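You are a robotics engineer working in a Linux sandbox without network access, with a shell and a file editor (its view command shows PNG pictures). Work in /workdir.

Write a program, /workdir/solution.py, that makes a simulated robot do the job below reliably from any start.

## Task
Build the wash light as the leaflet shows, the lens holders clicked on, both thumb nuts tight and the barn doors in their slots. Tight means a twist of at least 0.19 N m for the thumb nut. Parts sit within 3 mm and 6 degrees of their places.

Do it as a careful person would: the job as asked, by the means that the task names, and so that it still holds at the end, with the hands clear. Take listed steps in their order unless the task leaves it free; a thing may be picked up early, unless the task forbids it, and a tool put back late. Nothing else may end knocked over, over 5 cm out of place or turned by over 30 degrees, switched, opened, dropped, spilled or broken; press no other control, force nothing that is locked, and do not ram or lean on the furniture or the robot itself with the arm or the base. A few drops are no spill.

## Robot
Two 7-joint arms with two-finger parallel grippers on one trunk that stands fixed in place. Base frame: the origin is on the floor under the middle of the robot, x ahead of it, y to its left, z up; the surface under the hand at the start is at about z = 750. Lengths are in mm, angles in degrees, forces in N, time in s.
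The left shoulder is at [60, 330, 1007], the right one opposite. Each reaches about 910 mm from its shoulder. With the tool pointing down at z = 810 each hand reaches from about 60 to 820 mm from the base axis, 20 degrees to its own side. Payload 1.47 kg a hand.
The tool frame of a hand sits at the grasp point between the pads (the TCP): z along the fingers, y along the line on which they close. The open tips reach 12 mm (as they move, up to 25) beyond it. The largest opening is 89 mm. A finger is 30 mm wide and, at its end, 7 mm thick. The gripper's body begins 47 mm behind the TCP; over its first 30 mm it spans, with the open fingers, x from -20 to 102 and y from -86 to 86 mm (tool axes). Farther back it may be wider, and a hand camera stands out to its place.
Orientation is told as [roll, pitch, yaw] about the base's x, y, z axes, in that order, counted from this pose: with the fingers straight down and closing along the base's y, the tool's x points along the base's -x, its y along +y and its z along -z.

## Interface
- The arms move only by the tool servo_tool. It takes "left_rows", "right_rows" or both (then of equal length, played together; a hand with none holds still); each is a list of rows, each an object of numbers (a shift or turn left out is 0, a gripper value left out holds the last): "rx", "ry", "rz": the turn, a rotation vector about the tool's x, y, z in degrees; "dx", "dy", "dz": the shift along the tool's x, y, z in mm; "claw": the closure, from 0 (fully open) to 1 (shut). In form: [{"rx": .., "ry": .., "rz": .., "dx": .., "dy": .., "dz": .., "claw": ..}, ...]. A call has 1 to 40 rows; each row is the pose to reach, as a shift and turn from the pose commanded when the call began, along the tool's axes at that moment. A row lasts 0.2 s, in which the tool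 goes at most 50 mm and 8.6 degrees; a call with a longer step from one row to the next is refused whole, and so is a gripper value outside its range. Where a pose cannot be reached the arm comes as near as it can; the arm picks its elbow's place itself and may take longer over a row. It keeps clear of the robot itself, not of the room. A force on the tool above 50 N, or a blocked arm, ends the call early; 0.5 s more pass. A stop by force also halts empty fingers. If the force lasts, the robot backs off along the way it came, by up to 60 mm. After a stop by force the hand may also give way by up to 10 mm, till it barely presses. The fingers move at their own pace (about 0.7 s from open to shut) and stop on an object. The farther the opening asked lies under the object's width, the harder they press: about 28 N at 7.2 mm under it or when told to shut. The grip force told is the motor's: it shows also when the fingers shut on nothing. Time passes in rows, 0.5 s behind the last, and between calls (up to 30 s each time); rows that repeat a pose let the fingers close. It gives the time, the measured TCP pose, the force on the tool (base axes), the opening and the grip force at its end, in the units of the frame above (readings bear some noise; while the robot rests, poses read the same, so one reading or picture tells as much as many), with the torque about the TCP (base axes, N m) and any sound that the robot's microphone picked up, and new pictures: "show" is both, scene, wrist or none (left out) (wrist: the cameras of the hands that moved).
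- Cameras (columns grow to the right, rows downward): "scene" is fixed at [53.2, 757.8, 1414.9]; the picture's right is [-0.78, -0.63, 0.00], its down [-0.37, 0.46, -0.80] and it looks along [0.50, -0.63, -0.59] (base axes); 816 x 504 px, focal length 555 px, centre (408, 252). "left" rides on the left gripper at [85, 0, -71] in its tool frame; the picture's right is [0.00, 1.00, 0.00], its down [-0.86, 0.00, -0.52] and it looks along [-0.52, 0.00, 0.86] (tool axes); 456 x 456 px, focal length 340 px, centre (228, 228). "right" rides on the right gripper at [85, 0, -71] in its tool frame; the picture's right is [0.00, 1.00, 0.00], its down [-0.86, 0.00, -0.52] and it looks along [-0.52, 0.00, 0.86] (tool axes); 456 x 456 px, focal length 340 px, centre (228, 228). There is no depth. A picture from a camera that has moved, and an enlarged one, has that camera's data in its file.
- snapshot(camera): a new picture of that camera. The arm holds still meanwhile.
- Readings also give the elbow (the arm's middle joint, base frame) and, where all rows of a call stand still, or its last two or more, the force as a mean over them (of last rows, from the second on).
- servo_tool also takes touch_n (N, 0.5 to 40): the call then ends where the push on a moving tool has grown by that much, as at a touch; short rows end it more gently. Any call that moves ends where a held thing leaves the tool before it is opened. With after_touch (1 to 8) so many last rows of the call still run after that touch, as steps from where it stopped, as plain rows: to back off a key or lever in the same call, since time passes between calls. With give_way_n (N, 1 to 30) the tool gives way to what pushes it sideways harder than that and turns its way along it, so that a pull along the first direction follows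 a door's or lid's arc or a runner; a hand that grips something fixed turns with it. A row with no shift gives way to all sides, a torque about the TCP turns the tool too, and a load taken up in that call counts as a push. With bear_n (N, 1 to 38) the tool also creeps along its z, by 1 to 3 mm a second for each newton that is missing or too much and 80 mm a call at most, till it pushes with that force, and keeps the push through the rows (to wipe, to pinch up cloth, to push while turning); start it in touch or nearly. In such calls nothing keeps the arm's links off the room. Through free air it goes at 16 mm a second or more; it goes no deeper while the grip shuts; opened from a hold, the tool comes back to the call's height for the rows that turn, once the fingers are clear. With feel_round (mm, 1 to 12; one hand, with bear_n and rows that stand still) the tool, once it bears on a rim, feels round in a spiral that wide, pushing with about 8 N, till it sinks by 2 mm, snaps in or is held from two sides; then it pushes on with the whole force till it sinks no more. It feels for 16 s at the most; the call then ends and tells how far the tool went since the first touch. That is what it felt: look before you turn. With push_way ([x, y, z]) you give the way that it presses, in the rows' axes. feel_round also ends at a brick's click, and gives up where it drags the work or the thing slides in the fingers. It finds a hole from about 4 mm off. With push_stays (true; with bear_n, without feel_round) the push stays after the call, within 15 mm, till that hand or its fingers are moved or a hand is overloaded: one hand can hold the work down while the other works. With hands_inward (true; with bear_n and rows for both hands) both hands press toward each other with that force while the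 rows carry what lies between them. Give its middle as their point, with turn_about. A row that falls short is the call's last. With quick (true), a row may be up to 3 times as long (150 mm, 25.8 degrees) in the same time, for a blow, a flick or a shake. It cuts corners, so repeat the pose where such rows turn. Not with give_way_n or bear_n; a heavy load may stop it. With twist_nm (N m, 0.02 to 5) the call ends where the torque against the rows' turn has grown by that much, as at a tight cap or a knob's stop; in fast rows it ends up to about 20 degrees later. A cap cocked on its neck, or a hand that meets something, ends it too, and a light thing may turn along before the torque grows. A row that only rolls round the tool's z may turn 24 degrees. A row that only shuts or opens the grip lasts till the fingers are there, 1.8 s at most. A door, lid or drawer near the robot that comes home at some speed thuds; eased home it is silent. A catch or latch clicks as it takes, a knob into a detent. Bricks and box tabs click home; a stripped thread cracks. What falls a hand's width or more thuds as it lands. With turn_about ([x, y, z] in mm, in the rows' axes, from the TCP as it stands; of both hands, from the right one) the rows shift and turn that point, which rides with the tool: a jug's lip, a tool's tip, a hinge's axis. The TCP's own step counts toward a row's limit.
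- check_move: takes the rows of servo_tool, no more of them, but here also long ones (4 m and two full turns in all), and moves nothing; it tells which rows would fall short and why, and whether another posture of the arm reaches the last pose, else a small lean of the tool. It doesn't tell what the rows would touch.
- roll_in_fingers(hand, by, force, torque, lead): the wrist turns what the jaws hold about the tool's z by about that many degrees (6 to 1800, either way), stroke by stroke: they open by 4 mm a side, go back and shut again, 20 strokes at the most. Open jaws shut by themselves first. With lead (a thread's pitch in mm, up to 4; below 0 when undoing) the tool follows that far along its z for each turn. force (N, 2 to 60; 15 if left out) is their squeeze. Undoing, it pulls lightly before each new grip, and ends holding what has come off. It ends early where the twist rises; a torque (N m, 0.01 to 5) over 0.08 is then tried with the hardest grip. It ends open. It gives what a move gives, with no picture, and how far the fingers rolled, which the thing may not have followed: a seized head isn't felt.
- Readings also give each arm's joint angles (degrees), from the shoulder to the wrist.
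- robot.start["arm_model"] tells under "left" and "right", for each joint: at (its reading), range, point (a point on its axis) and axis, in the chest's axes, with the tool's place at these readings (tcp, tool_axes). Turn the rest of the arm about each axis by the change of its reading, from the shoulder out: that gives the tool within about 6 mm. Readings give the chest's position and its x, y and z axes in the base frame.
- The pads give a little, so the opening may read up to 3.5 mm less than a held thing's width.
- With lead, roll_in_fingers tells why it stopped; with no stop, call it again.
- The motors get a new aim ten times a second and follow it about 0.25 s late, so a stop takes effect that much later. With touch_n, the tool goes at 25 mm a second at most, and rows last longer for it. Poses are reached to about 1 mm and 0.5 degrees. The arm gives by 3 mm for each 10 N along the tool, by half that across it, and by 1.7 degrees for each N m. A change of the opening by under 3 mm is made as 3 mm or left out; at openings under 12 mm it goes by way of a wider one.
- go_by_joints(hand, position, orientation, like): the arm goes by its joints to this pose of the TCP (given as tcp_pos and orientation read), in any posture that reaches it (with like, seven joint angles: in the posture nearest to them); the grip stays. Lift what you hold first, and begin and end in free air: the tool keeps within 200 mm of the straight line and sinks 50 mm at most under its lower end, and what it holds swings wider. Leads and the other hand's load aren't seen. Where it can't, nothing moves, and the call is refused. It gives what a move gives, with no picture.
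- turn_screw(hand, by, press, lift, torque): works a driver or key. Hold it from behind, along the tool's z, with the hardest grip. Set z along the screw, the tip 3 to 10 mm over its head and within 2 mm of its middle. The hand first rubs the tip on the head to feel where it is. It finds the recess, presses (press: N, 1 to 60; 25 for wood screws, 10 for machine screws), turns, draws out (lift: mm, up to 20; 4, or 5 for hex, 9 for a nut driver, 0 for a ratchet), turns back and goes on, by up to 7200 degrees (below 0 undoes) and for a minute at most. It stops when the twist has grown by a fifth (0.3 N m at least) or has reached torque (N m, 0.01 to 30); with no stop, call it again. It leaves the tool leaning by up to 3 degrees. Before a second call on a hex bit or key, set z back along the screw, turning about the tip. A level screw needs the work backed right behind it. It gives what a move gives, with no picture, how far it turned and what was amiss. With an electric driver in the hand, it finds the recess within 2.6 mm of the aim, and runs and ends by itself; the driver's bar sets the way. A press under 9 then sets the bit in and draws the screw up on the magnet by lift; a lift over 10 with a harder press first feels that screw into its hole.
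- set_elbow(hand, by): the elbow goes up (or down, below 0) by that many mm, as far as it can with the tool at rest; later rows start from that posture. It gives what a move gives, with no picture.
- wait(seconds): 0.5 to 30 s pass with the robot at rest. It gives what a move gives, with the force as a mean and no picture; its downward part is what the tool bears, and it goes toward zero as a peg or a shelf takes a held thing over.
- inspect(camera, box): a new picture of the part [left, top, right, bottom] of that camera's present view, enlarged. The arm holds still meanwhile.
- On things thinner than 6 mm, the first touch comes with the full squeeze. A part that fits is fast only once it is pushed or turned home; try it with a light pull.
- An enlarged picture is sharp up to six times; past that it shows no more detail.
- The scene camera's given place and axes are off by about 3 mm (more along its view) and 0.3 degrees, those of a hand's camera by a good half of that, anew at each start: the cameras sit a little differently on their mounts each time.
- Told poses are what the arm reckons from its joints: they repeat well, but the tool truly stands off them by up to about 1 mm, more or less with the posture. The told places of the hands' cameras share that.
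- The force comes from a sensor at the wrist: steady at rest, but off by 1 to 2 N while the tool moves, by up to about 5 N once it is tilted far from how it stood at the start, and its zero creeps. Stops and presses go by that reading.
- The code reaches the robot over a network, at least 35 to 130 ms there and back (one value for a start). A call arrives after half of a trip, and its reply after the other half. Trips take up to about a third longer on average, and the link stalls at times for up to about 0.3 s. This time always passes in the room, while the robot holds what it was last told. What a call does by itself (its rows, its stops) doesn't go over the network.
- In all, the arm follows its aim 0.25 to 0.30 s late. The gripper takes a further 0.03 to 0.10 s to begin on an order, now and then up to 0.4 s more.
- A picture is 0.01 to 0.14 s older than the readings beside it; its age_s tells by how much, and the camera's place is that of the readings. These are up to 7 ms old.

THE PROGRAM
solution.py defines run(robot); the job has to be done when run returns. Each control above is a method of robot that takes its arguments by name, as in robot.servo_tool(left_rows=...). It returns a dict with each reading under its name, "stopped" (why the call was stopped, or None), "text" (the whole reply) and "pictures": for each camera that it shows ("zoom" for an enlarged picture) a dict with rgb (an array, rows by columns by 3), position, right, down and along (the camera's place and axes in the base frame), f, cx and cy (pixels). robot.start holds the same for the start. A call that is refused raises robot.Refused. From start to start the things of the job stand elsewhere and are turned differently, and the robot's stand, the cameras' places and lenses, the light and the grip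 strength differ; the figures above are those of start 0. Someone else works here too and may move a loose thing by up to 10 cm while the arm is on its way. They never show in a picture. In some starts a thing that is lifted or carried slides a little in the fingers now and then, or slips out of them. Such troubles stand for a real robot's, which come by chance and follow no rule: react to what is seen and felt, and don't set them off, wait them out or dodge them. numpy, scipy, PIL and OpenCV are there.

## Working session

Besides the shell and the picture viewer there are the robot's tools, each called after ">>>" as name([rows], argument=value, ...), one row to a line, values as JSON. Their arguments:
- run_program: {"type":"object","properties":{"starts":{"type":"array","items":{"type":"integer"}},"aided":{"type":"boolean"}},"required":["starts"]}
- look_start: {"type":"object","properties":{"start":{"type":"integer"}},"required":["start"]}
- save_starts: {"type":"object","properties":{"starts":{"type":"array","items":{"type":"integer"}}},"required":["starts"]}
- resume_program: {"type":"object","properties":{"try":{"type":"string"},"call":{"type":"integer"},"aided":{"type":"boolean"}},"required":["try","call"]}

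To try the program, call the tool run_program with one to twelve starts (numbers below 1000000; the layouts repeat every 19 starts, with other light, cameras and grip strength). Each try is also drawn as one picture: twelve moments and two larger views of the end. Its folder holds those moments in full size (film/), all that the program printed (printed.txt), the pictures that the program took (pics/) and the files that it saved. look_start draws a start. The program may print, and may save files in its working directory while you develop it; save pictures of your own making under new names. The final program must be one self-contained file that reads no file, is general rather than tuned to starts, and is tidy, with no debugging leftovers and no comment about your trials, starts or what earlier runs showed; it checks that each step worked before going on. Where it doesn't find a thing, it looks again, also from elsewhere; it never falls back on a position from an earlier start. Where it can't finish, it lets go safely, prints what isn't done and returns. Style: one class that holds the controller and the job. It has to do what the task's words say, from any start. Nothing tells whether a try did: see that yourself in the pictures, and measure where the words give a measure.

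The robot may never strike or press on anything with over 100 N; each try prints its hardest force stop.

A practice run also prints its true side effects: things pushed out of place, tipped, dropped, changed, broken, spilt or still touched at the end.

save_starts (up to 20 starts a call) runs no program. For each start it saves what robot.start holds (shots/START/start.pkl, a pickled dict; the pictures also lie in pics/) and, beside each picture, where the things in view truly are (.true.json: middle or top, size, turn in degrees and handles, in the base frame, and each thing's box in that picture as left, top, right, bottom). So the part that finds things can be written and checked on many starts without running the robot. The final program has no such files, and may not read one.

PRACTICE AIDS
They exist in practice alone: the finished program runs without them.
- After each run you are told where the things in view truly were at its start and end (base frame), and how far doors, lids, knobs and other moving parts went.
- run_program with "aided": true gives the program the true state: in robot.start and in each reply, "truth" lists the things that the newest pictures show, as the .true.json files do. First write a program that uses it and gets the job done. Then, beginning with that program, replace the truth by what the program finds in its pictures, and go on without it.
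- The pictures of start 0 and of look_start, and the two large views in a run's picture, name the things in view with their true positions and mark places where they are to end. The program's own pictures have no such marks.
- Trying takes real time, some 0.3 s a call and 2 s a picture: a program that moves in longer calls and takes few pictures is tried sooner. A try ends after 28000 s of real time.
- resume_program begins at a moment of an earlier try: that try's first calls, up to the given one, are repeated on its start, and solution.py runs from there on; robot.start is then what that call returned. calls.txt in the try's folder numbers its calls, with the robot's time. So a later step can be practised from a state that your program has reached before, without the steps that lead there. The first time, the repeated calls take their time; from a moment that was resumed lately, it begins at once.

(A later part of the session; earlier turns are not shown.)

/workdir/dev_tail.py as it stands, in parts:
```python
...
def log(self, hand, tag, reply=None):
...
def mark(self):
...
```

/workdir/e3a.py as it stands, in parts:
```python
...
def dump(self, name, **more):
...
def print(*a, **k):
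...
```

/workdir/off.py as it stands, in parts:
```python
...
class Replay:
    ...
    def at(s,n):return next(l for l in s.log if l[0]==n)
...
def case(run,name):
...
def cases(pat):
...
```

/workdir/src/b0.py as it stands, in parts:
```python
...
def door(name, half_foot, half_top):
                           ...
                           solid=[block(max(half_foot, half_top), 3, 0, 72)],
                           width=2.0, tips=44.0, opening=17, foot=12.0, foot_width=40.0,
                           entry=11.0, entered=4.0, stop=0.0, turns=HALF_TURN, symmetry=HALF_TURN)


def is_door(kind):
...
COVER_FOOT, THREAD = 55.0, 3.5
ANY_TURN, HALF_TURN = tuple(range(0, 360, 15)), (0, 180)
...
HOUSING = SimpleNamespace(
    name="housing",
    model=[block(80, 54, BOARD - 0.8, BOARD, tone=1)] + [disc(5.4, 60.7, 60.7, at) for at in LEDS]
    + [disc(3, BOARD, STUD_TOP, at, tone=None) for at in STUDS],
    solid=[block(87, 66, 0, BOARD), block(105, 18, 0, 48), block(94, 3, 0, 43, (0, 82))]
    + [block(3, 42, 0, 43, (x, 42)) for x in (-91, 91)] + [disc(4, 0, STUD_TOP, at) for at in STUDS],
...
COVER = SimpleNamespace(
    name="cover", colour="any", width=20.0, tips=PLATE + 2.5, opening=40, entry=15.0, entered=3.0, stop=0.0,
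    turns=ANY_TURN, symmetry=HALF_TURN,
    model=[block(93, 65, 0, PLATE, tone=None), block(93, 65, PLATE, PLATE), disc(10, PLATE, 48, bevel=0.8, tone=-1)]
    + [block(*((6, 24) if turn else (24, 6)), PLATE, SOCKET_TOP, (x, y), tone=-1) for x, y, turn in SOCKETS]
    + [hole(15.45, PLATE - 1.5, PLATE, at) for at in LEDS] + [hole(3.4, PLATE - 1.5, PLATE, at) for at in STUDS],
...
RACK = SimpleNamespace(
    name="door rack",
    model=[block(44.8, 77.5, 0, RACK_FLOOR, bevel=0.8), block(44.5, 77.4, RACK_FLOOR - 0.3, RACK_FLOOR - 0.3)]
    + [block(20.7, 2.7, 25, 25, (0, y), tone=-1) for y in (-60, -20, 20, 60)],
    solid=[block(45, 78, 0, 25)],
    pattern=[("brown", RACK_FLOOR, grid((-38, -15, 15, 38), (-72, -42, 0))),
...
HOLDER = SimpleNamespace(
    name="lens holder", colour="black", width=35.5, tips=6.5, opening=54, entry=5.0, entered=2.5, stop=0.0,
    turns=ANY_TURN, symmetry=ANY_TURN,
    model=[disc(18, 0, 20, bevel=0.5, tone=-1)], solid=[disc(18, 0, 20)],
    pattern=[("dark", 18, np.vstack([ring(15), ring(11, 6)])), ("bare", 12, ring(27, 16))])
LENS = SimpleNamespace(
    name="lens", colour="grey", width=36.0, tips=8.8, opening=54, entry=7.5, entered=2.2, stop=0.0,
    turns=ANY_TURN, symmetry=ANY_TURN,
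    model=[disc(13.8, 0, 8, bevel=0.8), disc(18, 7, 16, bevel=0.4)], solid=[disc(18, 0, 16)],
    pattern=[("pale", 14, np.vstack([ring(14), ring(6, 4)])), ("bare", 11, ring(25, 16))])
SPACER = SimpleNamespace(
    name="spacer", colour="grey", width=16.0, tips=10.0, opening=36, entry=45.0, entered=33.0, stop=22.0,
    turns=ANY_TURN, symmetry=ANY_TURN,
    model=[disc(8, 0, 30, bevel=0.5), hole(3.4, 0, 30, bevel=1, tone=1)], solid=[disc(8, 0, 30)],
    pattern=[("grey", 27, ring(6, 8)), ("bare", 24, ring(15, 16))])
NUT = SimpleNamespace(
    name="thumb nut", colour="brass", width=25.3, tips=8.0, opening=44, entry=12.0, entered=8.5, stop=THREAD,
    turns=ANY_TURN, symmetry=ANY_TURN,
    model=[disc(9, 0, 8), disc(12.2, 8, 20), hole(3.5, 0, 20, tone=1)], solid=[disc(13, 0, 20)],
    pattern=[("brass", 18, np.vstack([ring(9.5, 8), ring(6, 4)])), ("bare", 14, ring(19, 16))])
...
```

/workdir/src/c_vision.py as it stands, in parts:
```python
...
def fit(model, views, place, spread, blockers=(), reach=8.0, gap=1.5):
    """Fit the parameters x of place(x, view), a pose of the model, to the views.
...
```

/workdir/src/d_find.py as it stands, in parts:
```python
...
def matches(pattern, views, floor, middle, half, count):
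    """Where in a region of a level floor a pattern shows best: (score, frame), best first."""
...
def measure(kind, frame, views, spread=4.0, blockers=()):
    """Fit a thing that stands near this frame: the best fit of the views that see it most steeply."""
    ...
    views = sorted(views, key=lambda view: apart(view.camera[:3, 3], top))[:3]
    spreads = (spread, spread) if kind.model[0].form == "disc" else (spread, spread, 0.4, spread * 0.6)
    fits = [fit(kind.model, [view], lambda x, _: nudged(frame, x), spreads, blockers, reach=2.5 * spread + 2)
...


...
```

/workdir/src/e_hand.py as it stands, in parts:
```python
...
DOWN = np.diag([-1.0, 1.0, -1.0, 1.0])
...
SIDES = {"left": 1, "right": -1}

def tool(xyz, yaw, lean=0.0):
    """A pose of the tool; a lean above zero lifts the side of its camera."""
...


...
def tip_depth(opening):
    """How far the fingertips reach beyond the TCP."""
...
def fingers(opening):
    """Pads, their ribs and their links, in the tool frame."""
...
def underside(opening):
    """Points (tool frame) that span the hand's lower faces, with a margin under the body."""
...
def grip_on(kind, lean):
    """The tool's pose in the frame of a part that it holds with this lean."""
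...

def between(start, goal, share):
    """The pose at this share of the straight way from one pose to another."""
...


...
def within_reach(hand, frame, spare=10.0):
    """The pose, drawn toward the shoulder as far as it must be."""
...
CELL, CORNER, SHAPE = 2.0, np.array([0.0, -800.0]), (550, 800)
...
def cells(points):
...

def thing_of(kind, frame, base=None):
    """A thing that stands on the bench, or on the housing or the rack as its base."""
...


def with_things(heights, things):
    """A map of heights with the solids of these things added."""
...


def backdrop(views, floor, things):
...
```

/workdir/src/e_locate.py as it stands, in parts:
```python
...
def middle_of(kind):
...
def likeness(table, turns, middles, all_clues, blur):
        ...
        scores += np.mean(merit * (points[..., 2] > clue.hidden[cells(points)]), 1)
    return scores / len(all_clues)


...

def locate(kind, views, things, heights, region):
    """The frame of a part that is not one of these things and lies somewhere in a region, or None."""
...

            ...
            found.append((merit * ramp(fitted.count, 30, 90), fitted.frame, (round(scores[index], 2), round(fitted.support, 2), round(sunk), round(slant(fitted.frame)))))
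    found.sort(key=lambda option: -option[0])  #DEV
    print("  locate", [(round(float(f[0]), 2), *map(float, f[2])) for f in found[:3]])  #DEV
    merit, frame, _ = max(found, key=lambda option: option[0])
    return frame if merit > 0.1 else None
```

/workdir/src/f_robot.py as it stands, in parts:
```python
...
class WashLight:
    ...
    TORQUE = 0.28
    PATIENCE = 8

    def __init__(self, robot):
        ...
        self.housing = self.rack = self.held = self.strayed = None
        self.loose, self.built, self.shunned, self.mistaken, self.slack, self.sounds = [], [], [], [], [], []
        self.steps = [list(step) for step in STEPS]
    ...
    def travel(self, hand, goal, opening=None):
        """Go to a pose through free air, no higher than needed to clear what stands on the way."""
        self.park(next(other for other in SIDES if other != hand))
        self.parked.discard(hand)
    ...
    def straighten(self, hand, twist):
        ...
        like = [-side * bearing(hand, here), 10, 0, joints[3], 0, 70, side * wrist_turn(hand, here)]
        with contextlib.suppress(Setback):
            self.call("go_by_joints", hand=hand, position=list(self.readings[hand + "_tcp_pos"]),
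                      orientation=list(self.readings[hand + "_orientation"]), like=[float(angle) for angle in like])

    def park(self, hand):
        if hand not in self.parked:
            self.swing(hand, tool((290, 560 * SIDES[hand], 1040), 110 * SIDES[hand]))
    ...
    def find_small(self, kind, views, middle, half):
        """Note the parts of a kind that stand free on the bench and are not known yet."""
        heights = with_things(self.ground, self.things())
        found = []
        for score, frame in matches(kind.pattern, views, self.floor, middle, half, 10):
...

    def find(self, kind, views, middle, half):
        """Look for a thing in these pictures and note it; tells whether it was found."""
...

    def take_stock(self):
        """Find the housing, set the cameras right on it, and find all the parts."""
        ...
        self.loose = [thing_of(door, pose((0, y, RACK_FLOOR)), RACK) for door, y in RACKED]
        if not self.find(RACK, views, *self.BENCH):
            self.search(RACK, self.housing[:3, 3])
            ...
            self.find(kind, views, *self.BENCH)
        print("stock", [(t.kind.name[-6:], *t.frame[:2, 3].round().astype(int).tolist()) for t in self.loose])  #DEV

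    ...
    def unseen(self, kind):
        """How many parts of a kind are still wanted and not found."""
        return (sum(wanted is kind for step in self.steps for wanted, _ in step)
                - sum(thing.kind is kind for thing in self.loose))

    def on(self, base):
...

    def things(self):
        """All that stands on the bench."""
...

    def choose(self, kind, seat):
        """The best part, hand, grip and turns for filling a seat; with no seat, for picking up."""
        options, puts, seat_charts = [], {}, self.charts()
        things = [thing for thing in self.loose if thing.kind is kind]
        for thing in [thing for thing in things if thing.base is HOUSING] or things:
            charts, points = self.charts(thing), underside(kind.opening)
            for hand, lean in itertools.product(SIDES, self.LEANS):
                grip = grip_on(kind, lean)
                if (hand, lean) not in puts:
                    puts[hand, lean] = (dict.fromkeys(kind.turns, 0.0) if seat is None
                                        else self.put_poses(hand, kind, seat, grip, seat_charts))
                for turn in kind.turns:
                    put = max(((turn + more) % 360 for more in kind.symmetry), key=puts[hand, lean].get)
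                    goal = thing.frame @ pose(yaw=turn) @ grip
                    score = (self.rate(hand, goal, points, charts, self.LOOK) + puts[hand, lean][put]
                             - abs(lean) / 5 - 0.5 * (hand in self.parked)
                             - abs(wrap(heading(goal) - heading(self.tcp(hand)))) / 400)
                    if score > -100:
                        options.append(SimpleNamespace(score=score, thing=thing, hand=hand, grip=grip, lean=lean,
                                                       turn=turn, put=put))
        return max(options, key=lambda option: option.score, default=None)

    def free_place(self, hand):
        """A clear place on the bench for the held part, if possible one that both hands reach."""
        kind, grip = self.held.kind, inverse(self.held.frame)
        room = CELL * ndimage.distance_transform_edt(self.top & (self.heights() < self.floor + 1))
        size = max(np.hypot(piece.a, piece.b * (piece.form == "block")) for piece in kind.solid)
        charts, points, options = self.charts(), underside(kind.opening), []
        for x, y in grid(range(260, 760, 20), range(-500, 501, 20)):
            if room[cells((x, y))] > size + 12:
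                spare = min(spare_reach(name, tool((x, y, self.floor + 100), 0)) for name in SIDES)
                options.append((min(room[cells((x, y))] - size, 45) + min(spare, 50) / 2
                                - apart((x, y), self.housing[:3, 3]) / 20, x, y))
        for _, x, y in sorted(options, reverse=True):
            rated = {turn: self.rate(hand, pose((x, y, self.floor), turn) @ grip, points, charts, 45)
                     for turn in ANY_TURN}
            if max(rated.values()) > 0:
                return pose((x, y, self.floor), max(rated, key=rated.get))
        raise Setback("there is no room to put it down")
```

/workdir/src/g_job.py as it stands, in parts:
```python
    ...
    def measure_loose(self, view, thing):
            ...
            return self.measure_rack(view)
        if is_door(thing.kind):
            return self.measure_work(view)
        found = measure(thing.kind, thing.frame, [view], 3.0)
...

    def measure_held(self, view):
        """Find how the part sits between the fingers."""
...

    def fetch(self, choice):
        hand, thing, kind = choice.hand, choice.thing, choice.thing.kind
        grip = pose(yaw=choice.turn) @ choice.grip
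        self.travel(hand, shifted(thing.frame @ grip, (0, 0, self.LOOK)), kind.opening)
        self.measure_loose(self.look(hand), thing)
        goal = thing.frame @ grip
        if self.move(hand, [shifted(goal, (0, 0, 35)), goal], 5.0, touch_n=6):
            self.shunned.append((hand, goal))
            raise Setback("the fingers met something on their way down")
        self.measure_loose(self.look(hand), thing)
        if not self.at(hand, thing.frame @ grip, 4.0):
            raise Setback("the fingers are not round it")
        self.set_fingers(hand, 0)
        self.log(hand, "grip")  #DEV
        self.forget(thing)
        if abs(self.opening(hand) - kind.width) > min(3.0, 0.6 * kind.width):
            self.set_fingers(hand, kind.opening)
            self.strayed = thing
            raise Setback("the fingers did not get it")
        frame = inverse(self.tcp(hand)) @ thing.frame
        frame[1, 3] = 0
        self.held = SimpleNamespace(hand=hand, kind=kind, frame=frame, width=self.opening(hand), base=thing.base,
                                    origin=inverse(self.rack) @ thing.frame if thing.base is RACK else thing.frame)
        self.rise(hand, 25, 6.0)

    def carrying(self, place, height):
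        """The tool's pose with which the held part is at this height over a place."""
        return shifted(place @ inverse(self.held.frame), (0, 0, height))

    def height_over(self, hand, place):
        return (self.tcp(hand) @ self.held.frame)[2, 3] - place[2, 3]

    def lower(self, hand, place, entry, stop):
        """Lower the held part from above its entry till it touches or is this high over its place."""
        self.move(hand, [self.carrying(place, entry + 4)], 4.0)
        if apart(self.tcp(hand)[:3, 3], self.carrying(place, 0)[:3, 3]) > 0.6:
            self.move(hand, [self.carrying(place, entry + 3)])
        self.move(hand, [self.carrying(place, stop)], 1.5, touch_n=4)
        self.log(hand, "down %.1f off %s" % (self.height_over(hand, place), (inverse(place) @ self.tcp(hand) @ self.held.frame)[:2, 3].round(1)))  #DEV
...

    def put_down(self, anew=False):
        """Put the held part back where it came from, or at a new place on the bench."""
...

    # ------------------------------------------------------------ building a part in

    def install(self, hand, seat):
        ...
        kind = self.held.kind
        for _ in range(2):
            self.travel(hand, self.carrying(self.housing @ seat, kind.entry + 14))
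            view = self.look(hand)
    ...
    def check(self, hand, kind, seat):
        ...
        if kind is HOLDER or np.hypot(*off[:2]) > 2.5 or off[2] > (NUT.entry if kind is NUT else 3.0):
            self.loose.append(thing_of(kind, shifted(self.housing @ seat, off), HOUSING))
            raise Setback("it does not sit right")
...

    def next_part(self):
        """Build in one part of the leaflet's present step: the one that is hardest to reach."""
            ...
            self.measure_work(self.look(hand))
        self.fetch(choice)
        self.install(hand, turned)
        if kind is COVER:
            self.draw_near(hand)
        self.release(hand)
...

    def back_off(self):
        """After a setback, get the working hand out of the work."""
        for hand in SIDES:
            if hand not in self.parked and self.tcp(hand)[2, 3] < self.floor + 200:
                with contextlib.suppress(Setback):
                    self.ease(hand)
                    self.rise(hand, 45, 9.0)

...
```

```bash
cd /workdir && python3 - <<'E'
def sub(f,a,b):
    s=open(f).read(); assert s.count(a)==1,(f,a,s.count(a)); open(f,'w').write(s.replace(a,b))
def cut(f,a,b,new):
    s=open(f).read(); i=s.index(a); j=s.index(b,i) if b else len(s); open(f,'w').write(s[:i]+new+s[j:])
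B,L,H,F,G='src/b0.py','src/e_locate.py','src/e_hand.py','src/f_robot.py','src/g_job.py'
sub(B,'foot=12.0, foot_width=40.0','foot=11.0, foot_width=40.0')
sub(B,'width=35.5, tips=6.5, opening=54, entry','width=35.5, tips=6.5, opening=54, foot=8.5, foot_width=35.5,\n    entry')
sub(B,'tips=8.8, opening=54, entry','tips=8.8, opening=54, foot=5.5, foot_width=27.6,\n    entry')
sub(B,'tips=10.0, opening=36, entry','tips=10.0, opening=36, foot=13.0, foot_width=16.0,\n    entry')
sub(B,'tips=8.0, opening=44, entry','tips=8.0, opening=44, foot=6.5, foot_width=18.0,\n    entry')
s=open(B).read().replace('stop=0.0,\n    turns=ANY_TURN, symmetry=ANY_TURN','stop=0.0, turns=ANY_TURN, symmetry=ANY_TURN').replace('stop=22.0,\n    turns','stop=22.0, turns').replace('stop=THREAD,\n    turns','stop=THREAD, turns');open(B,'w').write(s)
sub(L,'merit > 0.1','merit > 0.6')
sub(L,'return scores / len(all_clues)','return scores / min(len(all_clues), 5)')
sub(H,'''def between(''','''def holds_on(kind):
    """Ways to take up a part that lies any way up: by its top, or by its foot from the side or below."""
    holds = [SimpleNamespace(grip=grip_on(kind, lean), width=kind.width, by_foot=False, merit=4 - abs(lean) / 16)
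             for lean in range(-32, 33, 8)]
    if kind is COVER:
        return holds
    tip, spin = tip_depth(kind.foot_width), pose(yaw=90 * is_door(kind))
    grips = [(spin @ tool((0, 0, kind.foot + 2.5), 0, side * lean) @ pose((-side * 17.5, 0, depth - tip)), depth)
             for side in (-1, 1) for lean in ((75, 90, 110, 130) if is_door(kind) else (90,))
             for depth in ((2.5, 3.5, 6, 10) if is_door(kind) else (3, 6, 10))]
    grips += [(spin @ tool((0, 0, kind.foot - tip), 0, 180), 10)]
    return holds + [SimpleNamespace(grip=grip, width=kind.foot_width, by_foot=True, merit=np.sqrt(depth) - 1.5)
                    for grip, depth in grips]


def between(''')
sub(H,'''def tool(xyz''','''def other_than(hand):
    return next(other for other in SIDES if other != hand)


def tool(xyz''')
cut(H,'def thing_of(','def with_things(','''def thing_of(kind, frame, base=None, fallen=False):
    """A thing on the bench, or on the housing or the rack as its base; fallen if not ready to be built in."""
    return SimpleNamespace(kind=kind, frame=frame, base=base, fallen=fallen)


''')
sub(F,'self.park(next(other for other in SIDES if other != hand))','self.park(other_than(hand))')
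sub(F,'    PATIENCE = 8\n','    MEETING = 400.0, 0.0, 1030.0\n    PATIENCE = 24\n')
cut(F,'        heights = with_things(self.ground, self.things())\n        found = []','        found.sort','''        heights, found = self.heights(), []
        for score, frame in matches(kind.pattern, views, self.floor, middle, half, 10):
            if score > 0.35 and heights[cells(frame[:3, 3])] < self.floor + 5:
                fitted = measure(kind, frame, views)
                if fitted.support > 0.45 and score + fitted.support > 1.05:
                    found.append((score + fitted.support, fitted.frame))
''')
cut(F,'    def find(self','    def take_stock','''    def find_base(self, kind, views, middle, half):
        """Look for the housing or the rack in these pictures; tells whether it was found."""
        covered = kind is HOUSING and any(part is COVER for part, _ in self.built)
        frame = self.find_big(COVER if covered else kind, views, middle, half, COVER_FOOT * covered)
        if frame is None:
            return False
        frame = frame @ pose((0, 0, -COVER_FOOT * covered))
        flipped = kind is HOUSING and abs(wrap(heading(frame) - heading(self.housing))) > 90
        self.shift(kind, frame @ pose(yaw=180 * flipped))
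        return True

    def search_base(self, kind, spot):
        """Look for the housing or the rack round the spot where it was last, then over the whole bench."""
        views = []
        print("  search", kind.name, np.round(spot))  #DEV
        for lookout in self.lookouts_over(spot, 290, (-120, 0, 120)) + self.lookouts():
            views.append(self.look_from(*lookout))
            if self.find_base(kind, views, *((spot, (170, 170)) if len(views) < 3 else self.BENCH)):
                return
        raise Setback(f"the {kind.name} is not to be seen")

    def look_round(self, kind, spot):
        """Look at a spot from all sides for a part of a kind, and note it; tells whether it is there."""
        lookouts = self.lookouts_over(spot, 220, (-140, -70, 0, 70, 140), back=70)
        views = [self.look_from(*lookout) for lookout in lookouts]
        for base, frame in ((HOUSING, self.housing), (RACK, self.rack)):
            if apart(spot, frame[:3, 3]) < 170:
                self.find_base(base, views, frame[:3, 3], (60, 60))
        near = np.hypot(*(CELL * np.indices(SHAPE) + (CORNER - spot[:2])[:, None, None])) < 170
        frame = locate(kind, views, self.things(), self.heights(), self.top & near)
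        if frame is not None:
            self.note(kind, frame)
        return frame is not None

    def search(self, kind, spot=None):
        """Look for a part round the spot where it was last, then over the whole bench."""
        print("  search", kind.name, spot is not None and np.round(spot))  #DEV
        if spot is not None and self.look_round(kind, spot):
            return
        views = [self.look_from(*lookout) for lookout in self.lookouts()]
        frame = locate(kind, views, self.things(), self.heights(), self.top, 0.4)
        if not self.look_round(kind, (self.housing if frame is None else frame)[:3, 3]):
            raise Setback(f"the {kind.name} is not to be seen")

''')
sub(L,'def locate(kind, views, things, heights, region):','def locate(kind, views, things, heights, region, least=0.6):')
sub(L,'merit > 0.6','merit > least')
cut(F,'        if not self.find(RACK, views','        print("stock"','''        if not self.find_base(RACK, views, *self.BENCH):
            self.search_base(RACK, self.housing[:3, 3])
        cover = self.find_big(COVER, views, *self.BENCH)
        self.loose += [] if cover is None else [thing_of(COVER, cover)]
        self.top, self.ground = backdrop(views, self.floor, self.things())
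        for kind in (HOLDER, LENS, SPACER, NUT):
            self.find_small(kind, views, *self.BENCH)
''')
sub(F,'''        return (sum(wanted is kind for step in self.steps for wanted, _ in step)
                - sum(thing.kind is kind for thing in self.loose))
''','''        wanted = sum(wanted is kind for step in self.steps for wanted, _ in step)
        return max(0, wanted - sum(thing.kind is kind for thing in self.loose))

    def note(self, kind, frame):
        """Note a part that has been found again, standing on the bench or fallen."""
        if kind is SPACER and slant(frame) > 90:
            frame = turned(frame, kind, (0, 0, 0, 180, 0, 0))
        if kind.symmetry is ANY_TURN:
            frame = frame @ pose(yaw=np.degrees(np.arctan2(frame[2, 1], frame[2, 0])))
        if slant(frame) < 7 and frame[2, 3] < self.floor + 3 and not is_door(kind):
            self.loose.append(thing_of(kind, pose((*frame[:2, 3], self.floor), heading(frame))))
        else:
            on_housing = np.all(abs(apply(inverse(self.housing) @ frame, middle_of(kind))[:2]) < (90, 66))
            self.loose.append(thing_of(kind, frame, HOUSING if on_housing else None, True))
        print("  noted", kind.name, apply(frame, middle_of(kind)).round(), "tilt", round(slant(frame)), self.loose[-1].fallen)  #DEV
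''')
sub(F,'self.shunned, self.mistaken, self.slack, self.sounds = [], [], [], [], [], []','self.shunned, self.slack, self.sounds = [], [], [], [], []')
cut(F,'    def choose(self','    def free_place','''    def choose(self, kind, seat):
        """The best part, hand, grip and turn for filling a seat; with no seat, for picking up."""
        options, puts, seat_charts = [], {}, self.charts()
        for thing in [thing for thing in self.loose if thing.kind is kind and not thing.fallen]:
            charts, points = self.charts(thing), underside(kind.opening)
            for hand, lean in itertools.product(SIDES, self.LEANS):
                grip = grip_on(kind, lean)
                if (hand, lean) not in puts:
                    puts[hand, lean] = (dict.fromkeys(kind.turns, 0.0) if seat is None
                                        else self.put_poses(hand, kind, seat, grip, seat_charts))
                for turn in kind.turns:
                    put = max(((turn + more) % 360 for more in kind.symmetry), key=puts[hand, lean].get)
                    goal = thing.frame @ pose(yaw=turn) @ grip
                    score = (self.rate(hand, goal, points, charts, self.LOOK) + puts[hand, lean][put]
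                             - abs(lean) / 5 - 0.5 * (hand in self.parked)
                             - abs(wrap(heading(goal) - heading(self.tcp(hand)))) / 400)
                    if score > -100:
                        options.append(SimpleNamespace(score=score, thing=thing, hand=hand, turn=put - turn,
                                                       grip=pose(yaw=turn) @ grip, width=kind.width,
                                                       opening=kind.opening))
        return max(options, key=lambda option: option.score, default=None)

    def door_seat(self, hand, kind, grip):
        """The best free seat for a door in this grip: its score, and the door's frame on the housing."""
        charts = self.charts()
        return max(((score, seat @ pose(yaw=turn)) for wanted, seat in self.steps[-1] if wanted is kind
                    for turn, score in self.put_poses(hand, kind, self.housing @ seat, grip, charts).items()),
                   key=lambda option: option[0])

    def door_lean(self, hand, kind):
        """The best lean for this hand to set a door in with, and its score."""
        rated = {lean: self.door_seat(hand, kind, grip_on(kind, lean))[0] - abs(lean) / 5 for lean in self.LEANS}
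        return max(rated.items(), key=lambda option: option[1])

    def choose_hold(self, thing):
        """The best hand and grip for taking up a fallen part, or None."""
        kind, charts, options = thing.kind, self.charts(thing), []
        can_take = {hand: not is_door(kind) or self.door_lean(hand, kind)[1] > -100 for hand in SIDES}
        for hold, hand, room in itertools.product(holds_on(kind), SIDES, (16, 11, 7)):
            points = underside(hold.width + room)
            useful = (can_take[other_than(hand)] if hold.by_foot
                      else not is_door(kind) or self.door_seat(hand, kind, hold.grip)[0] > -100)
            for turn in kind.turns:
                goal = thing.frame @ pose(yaw=turn) @ hold.grip
                if slant(goal @ DOWN) < 47:
                    score = (self.rate(hand, goal, points, charts, 30) + hold.merit + room / 6 + 8 * useful
                             - slant(goal @ DOWN) / 10 - 6 * abs(goal[2, 1]))
                    options.append(SimpleNamespace(score=score, thing=thing, hand=hand, width=hold.width,
                                                   grip=pose(yaw=turn) @ hold.grip, opening=hold.width + room,
                                                   by_foot=hold.by_foot))
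        return max((option for option in options if option.score > -100), key=lambda option: option.score, default=None)

''')
cut(G,'        if is_door(thing.kind):\n            return self.measure_work(view)','    def measure_held','''        others = [(other.kind.solid[:1], other.frame) for other in self.things() if thing.fallen and other is not thing]
        found = measure(thing.kind, thing.frame, [view], 3.0, others)
        print("  spot", found.x.round(1), round(found.support, 2), found.count)  #DEV
        if found.support < 0.42 or found.count < 15:
            self.lose(thing)
            raise Setback("it is not where it was")
        thing.frame = found.frame

''')
sub(F,'''    def things(self):''','''    def lose(self, thing):
        self.forget(thing)
        self.strayed = thing

    def things(self):''')
sub('src/d_find.py','''spreads = (spread, spread) if kind.model[0].form == "disc" else (spread, spread, 0.4, spread * 0.6)''','''square = kind.model[0].form == "block" and slant(frame) < 5
    spreads = (spread, spread, 0.4, spread * 0.6) if square else (spread, spread)''')
cut(G,'    def fetch(','    def carrying(','''    def fetch(self, choice):
        hand, thing = choice.hand, choice.thing
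        goal = thing.frame @ choice.grip
        back = -goal[:3, 2] if thing.fallen else np.array([0.0, 0.0, 1.0])
        self.travel(hand, within_reach(hand, shifted(goal, self.LOOK * back), 5), choice.opening)
        self.measure_loose(self.look(hand), thing)
        goal = thing.frame @ choice.grip
        stopped = self.move(hand, [shifted(goal, 35 * back), goal], 5.0, touch_n=6)
        if stopped and not self.at(hand, goal, 4.0):
            self.shunned.append((hand, goal))
            self.move(hand, [shifted(goal, self.LOOK * back)], 9.0)
            self.measure_loose(self.look(hand), thing)
            raise Setback("the fingers met something on their way down")
        if not thing.fallen:
            self.measure_loose(self.look(hand), thing)
        if not self.at(hand, thing.frame @ choice.grip, 4.0):
            raise Setback("the fingers are not round it")
        if not self.grasp(hand, choice.width):
            self.set_fingers(hand, choice.opening)
            self.shunned.append((hand, goal))
            self.lose(thing)
            raise Setback("the fingers did not get it")
        self.forget(thing)
        self.hold(hand, thing.kind, inverse(choice.grip) if thing.fallen else inverse(self.tcp(hand)) @ thing.frame)
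        self.rise(hand, 25, 6.0)

    def grasp(self, hand, width):
        """Shut the fingers; tells whether they hold something of this width."""
        self.set_fingers(hand, 0)
        self.log(hand, "grip")  #DEV
        return abs(self.opening(hand) - width) < min(3.0, 0.6 * width)

    def hold(self, hand, kind, frame):
        """Note that a part is between the fingers, at this frame of the tool's."""
        self.held = SimpleNamespace(hand=hand, kind=kind, frame=shifted(frame, (0, -frame[1, 3], 0)),
                                    width=self.opening(hand), shown=0)

''')
cut(G,'    def put_down(','    # ------------------------------------------------------------ building','''    def put_down(self):
        """Stand the held part on the bench."""
        held, hand = self.held, self.held.hand
        place = self.free_place(hand)
        self.travel(hand, self.carrying(place, 25))
        self.lower(hand, place, 12, -15)
        place = shifted(place, np.r_[(self.tcp(hand) @ held.frame - place)[:2, 3], 0])
        self.release(hand)
        self.loose.append(thing_of(held.kind, place, fallen=is_door(held.kind)))

    # ------------------------------------------------------------ setting a fallen part right

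    def meet(self, hand, goal):
        """Bring a hand from its own side to a slanting pose in front of the robot."""
        self.parked.discard(hand)
        self.swing(hand, tool(goal[:3, 3] + (0, 90 * SIDES[hand], 0), heading(goal)))
        if self.move(hand, [goal], 20.0) or not self.at(hand, goal, 6.0):
            raise Setback("the hands do not get together")

    def stand_back(self, hand):
        """Undo a meeting: bring a hand back to its own side, pointing down."""
        here = self.tcp(hand)
        self.move(hand, [tool(here[:3, 3] + (0, 90 * SIDES[hand], 0), heading(here))], 20.0)

    def pass_over(self):
        """Pass a part that is held by its foot to the other hand, which takes it by its top."""
        giver, taker, kind = self.held.hand, other_than(self.held.hand), self.held.kind
        lean = np.degrees(np.arctan2(self.held.frame[0, 2] + 1e-3, -self.held.frame[2, 2]))
        self.meet(giver, tool(self.MEETING, 90 * SIDES[giver] * np.sign(lean), lean / 2))
        part = self.tcp(giver) @ self.held.frame
        if is_door(kind):
            grip, facing = grip_on(kind, self.door_lean(taker, kind)[0]), (1, 0, 0)
        else:
            grip, facing = tool((0, 0, kind.foot + 3.5 + tip_depth(kind.width)), 0), (0, 0, np.sign(abs(lean) - 135))
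        grip = max((pose(yaw=turn) @ grip for turn in kind.turns), key=lambda grip: (part @ grip)[:3, 0] @ facing)
        self.set_fingers(taker, max(kind.opening, 40))
        self.meet(taker, part @ grip @ pose((0, 0, -60)))
        if self.move(taker, [part @ grip], 4.0, touch_n=6) or not self.grasp(taker, kind.width):
            self.set_fingers(taker, max(kind.opening, 40))
            self.move(taker, [part @ grip @ pose((0, 0, -60))], 10.0)
            raise Setback("the other hand did not get it")
        self.hold(taker, kind, inverse(grip))
        self.set_fingers(giver, kind.foot_width + 20)
        self.move(giver, [self.tcp(giver) @ pose((0, 0, -45))], 8.0)
        self.stand_back(giver)
        if not is_door(kind):
            self.stand_back(taker)

    def show_door(self):
        """Hold the door up to the other hand's camera, to see how it sits between the fingers."""
        held, hand, watcher = self.held, self.held.hand, other_than(self.held.hand)
        door = pose(self.MEETING, roll=-45 * SIDES[hand]) @ pose((0, 0, 8))
        goal = max((door @ pose(yaw=turn) @ inverse(held.frame) for turn in HALF_TURN), key=lambda goal: goal[0, 0])
        held.shown += 1
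        if not self.at(hand, goal, 40.0):
            self.meet(hand, goal)
        self.set_fingers(watcher, 89)
        self.meet(watcher, tool(np.add(self.MEETING, (0, 80 * SIDES[watcher], 70)), -90 * SIDES[watcher], -20))
        view, pivot = self.look(watcher), pose((0, 0, 10))
        found = fit(held.kind.model, [view],
                    lambda x, _: self.tcp(hand) @ pivot @ pose(x[:3], x[4], x[3]) @ inverse(pivot) @ held.frame,
                    (4, 0.5, 6, 5, 0.5), [(fingers(held.width), self.tcp(hand))], reach=25.0)
        print("  shown", found.x.round(2), round(found.support, 2), found.count)  #DEV
        self.stand_back(watcher)
        self.stand_back(hand)
        if found.support < 0.5:
            raise Setback("the door is not to be made out between the fingers")
        held.frame = pivot @ pose(found.x[:3] * (1, 0, 1), pitch=found.x[3]) @ inverse(pivot) @ held.frame

    def take_up(self, thing):
        """Get a fallen part into a hand, the right way up."""
        choice = self.choose_hold(thing)
        if choice is None:
            return self.push_clear(thing)
        print("take up", thing.kind.name, choice.hand, choice.by_foot, round(choice.score, 1), round(choice.opening), "slant", round(slant(thing.frame @ choice.grip @ DOWN)))  #DEV
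        self.fetch(choice)
        if choice.by_foot:
            self.pass_over()

    def push_clear(self, thing):
        raise Setback("no hold")

''')
sub(G,'''        for _ in range(2):
            self.travel(hand, self.carrying(self.housing @ seat, kind.entry + 14))''','''        for _ in range(1 if is_door(kind) else 2):
            self.travel(hand, self.carrying(self.housing @ seat, kind.entry + 14))''')
sub(G,'shifted(self.housing @ seat, off), HOUSING))','shifted(self.housing @ seat, off), HOUSING, True))')
cut(G,'    def next_part(','    def back_off','''    def build_in(self, seat):
        """Set the held part into a seat of the leaflet's present step, let go and see that it is right."""
        hand, kind = self.held.hand, self.held.kind
        self.install(hand, seat)
        if kind is COVER:
            self.draw_near(hand)
        self.release(hand)
        step = next(step for step in self.steps if step)
        index = min(range(len(step)), key=lambda i: apart(step[i][1][:3, 3], seat[:3, 3]))
        self.check(hand, *step[index])
        self.slack += [step[index][1]] if kind is NUT else []
        self.built.append(step.pop(index))

    def next_part(self):
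        """Build in one part of the leaflet's present step: the one that is hardest to reach."""
        step = next(step for step in self.steps if step)
        for kind, _ in step:
            if self.unseen(kind):
                return self.search(kind)
        for thing in self.loose:
            if thing.fallen and any(thing.kind is kind for kind, _ in step):
                return self.take_up(thing)
        choices = [self.choose(kind, self.housing @ seat) for kind, seat in step]
        index = min(range(len(step)), key=lambda i: choices[i].score if choices[i] else -100)
        (kind, seat), choice = step[index], choices[index]
        if choice is None:
            return self.hand_on(kind)
        print(len(self.built), kind.name, choice.hand, choice.thing.frame[:2, 3].round(), round(slant(choice.grip @ DOWN)))  #DEV
        seat = seat @ pose(yaw=choice.turn)
        if kind is COVER:
            self.travel(choice.hand, shifted(self.housing @ seat @ choice.grip, (0, 0, 30)))
            self.measure_work(self.look(choice.hand))
        self.fetch(choice)
        self.build_in(seat)

    def hand_on(self, kind):
        """Take up a part that no hand can both take and set in, to give it a better place on the bench."""
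        choice = self.choose(kind, None)
        if choice is not None:
            return self.fetch(choice)
        for thing in self.loose:
            thing.fallen |= thing.kind is kind
        raise Setback(f"no hand can take the {kind.name} from above")

    def go_on_with_held(self):
        """A door is measured between the fingers and set in; any other part is stood up to be taken anew."""
        held = self.held
        if slant(held.frame @ DOWN) > 60:
            return self.pass_over()
        if is_door(held.kind) and held.shown < 3:
            self.show_door()
            score, seat = self.door_seat(held.hand, held.kind, inverse(held.frame))
            if score > -100:
                return self.build_in(seat)
        self.put_down()

    def advance(self):
        """Do the next thing that is due."""
        lost = self.strayed
        if self.top is None:
            self.take_stock()
        elif lost and (lost.kind is HOUSING or lost.kind is RACK):
            if self.held and self.held.kind is COVER:
                self.put_down()
            self.search_base(lost.kind, lost.frame[:3, 3])
            self.strayed = None
        elif lost:
            self.strayed = None
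            self.search(lost.kind, apply(lost.frame, middle_of(lost.kind)))
        elif self.held:
            self.go_on_with_held()
        elif self.slack:
            self.tighten(self.slack[0])
            self.slack.pop(0)
        else:
            self.next_part()

    def build(self):
        tries, progress = 0, None
        while (any(self.steps) or self.slack) and tries < self.PATIENCE:
            if progress != (len(self.built), len(self.slack)):
                tries, progress = 0, (len(self.built), len(self.slack))
                self.mark()  #DEV
            tries += 1
            try:
                self.advance()
            except Setback as setback:
                print(f"Trying again: {setback}.")
                self.back_off()
        self.finish()

''')
sub(G,'''        self.fetch(choice)
        if choice.by_foot:
            self.pass_over()
''','''        self.fetch(choice)
''')
sub(G,'''            if hand not in self.parked and self.tcp(hand)[2, 3] < self.floor + 200:
                with contextlib.suppress(Setback):
                    self.ease(hand)
                    self.rise(hand, 45, 9.0)''','''            with contextlib.suppress(Setback):
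                if self.tcp(hand)[2, 3] < self.floor + 200:
                    self.ease(hand)
                    self.rise(hand, 45, 9.0)
                elif slant(self.tcp(hand) @ DOWN) > 35:
                    self.stand_back(hand)''')
E
cat > t16.py <<'E'
from off import *
import io,contextlib
from multiprocessing import Pool
def many(L):
  out=[];extra=[]
  for a in L:
    c=case(*a);w=c.w;w.parked=set();w.loose+=extra
    reg=w.top&(np.hypot(*(np.indices(SHAPE)*CELL+(CORNER-c.spot[:2])[:,None,None]))<170)
    with contextlib.redirect_stdout(io.StringIO()):
        f=locate(c.kind,c.views,w.things(),w.heights(),reg,0.5);w.note(c.kind,f)
    t=w.loose[-1];extra.append(t);w.loose=[u for u in w.loose if u is t or not any(u is e for e in extra)]
    if a[0][:3]=='018':w.loose=[u for u in w.loose if u is t or u.kind not in (HOLDER,LENS,SPACER)]
    pickle.dump((t.frame,t.fallen,t.base is HOUSING),open('/workdir/pics/%s.pkl'%c.name,'wb'))
    if not t.fallen:continue
    t0=time.time();h=w.choose_hold(t)
    out.append('%s %s tilt %d z %d %.1fs '%(c.name,c.kind.name,slant(f),apply(f,middle_of(c.kind))[2],time.time()-t0)+('NONE' if h is None else '%s foot %d score %.1f open %d slant %d lean %d'%(h.hand,h.by_foot,h.score,h.opening-h.width,slant(t.frame@h.grip@DOWN),np.degrees(np.arctan2(h.grip[2,0],-h.grip[2,2])))))
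  return out
L=cases('018')+cases('019')
for o in Pool(2).map(many,[list(g) for _,g in itertools.groupby(L,lambda a:a[0])],1):print('\n'.join(o))
E
OMP_NUM_THREADS=1 OPENBLAS_NUM_THREADS=1 python3 t16.py
```

```text
multiprocessing.pool.RemoteTraceback: 
"""
Traceback (most recent call last):
  File "/workdir/t16.py", line 10, in many
    f=locate(c.kind,c.views,w.things(),w.heights(),reg,0.5);w.note(c.kind,f)
                                                            ~~~~~~^^^^^^^^^^
  File "<string>", line 1150, in note
  File "<string>", line 48, in slant
TypeError: 'NoneType' object is not subscriptable
"""

The above exception was the direct cause of the following exception:

Traceback (most recent call last):
  File "/workdir/t16.py", line 19, in <module>
    for o in Pool(2).map(many,[list(g) for _,g in itertools.groupby(L,lambda a:a[0])],1):print('\n'.join(o))
             ~~~~~~~~~~~^^^^^^^^^^^^^^^^^^^^^^^^^^^^^^^^^^^^^^^^^^^^^^^^^^^^^^^^^^^^^^^^
TypeError: 'NoneType' object is not subscriptable
```

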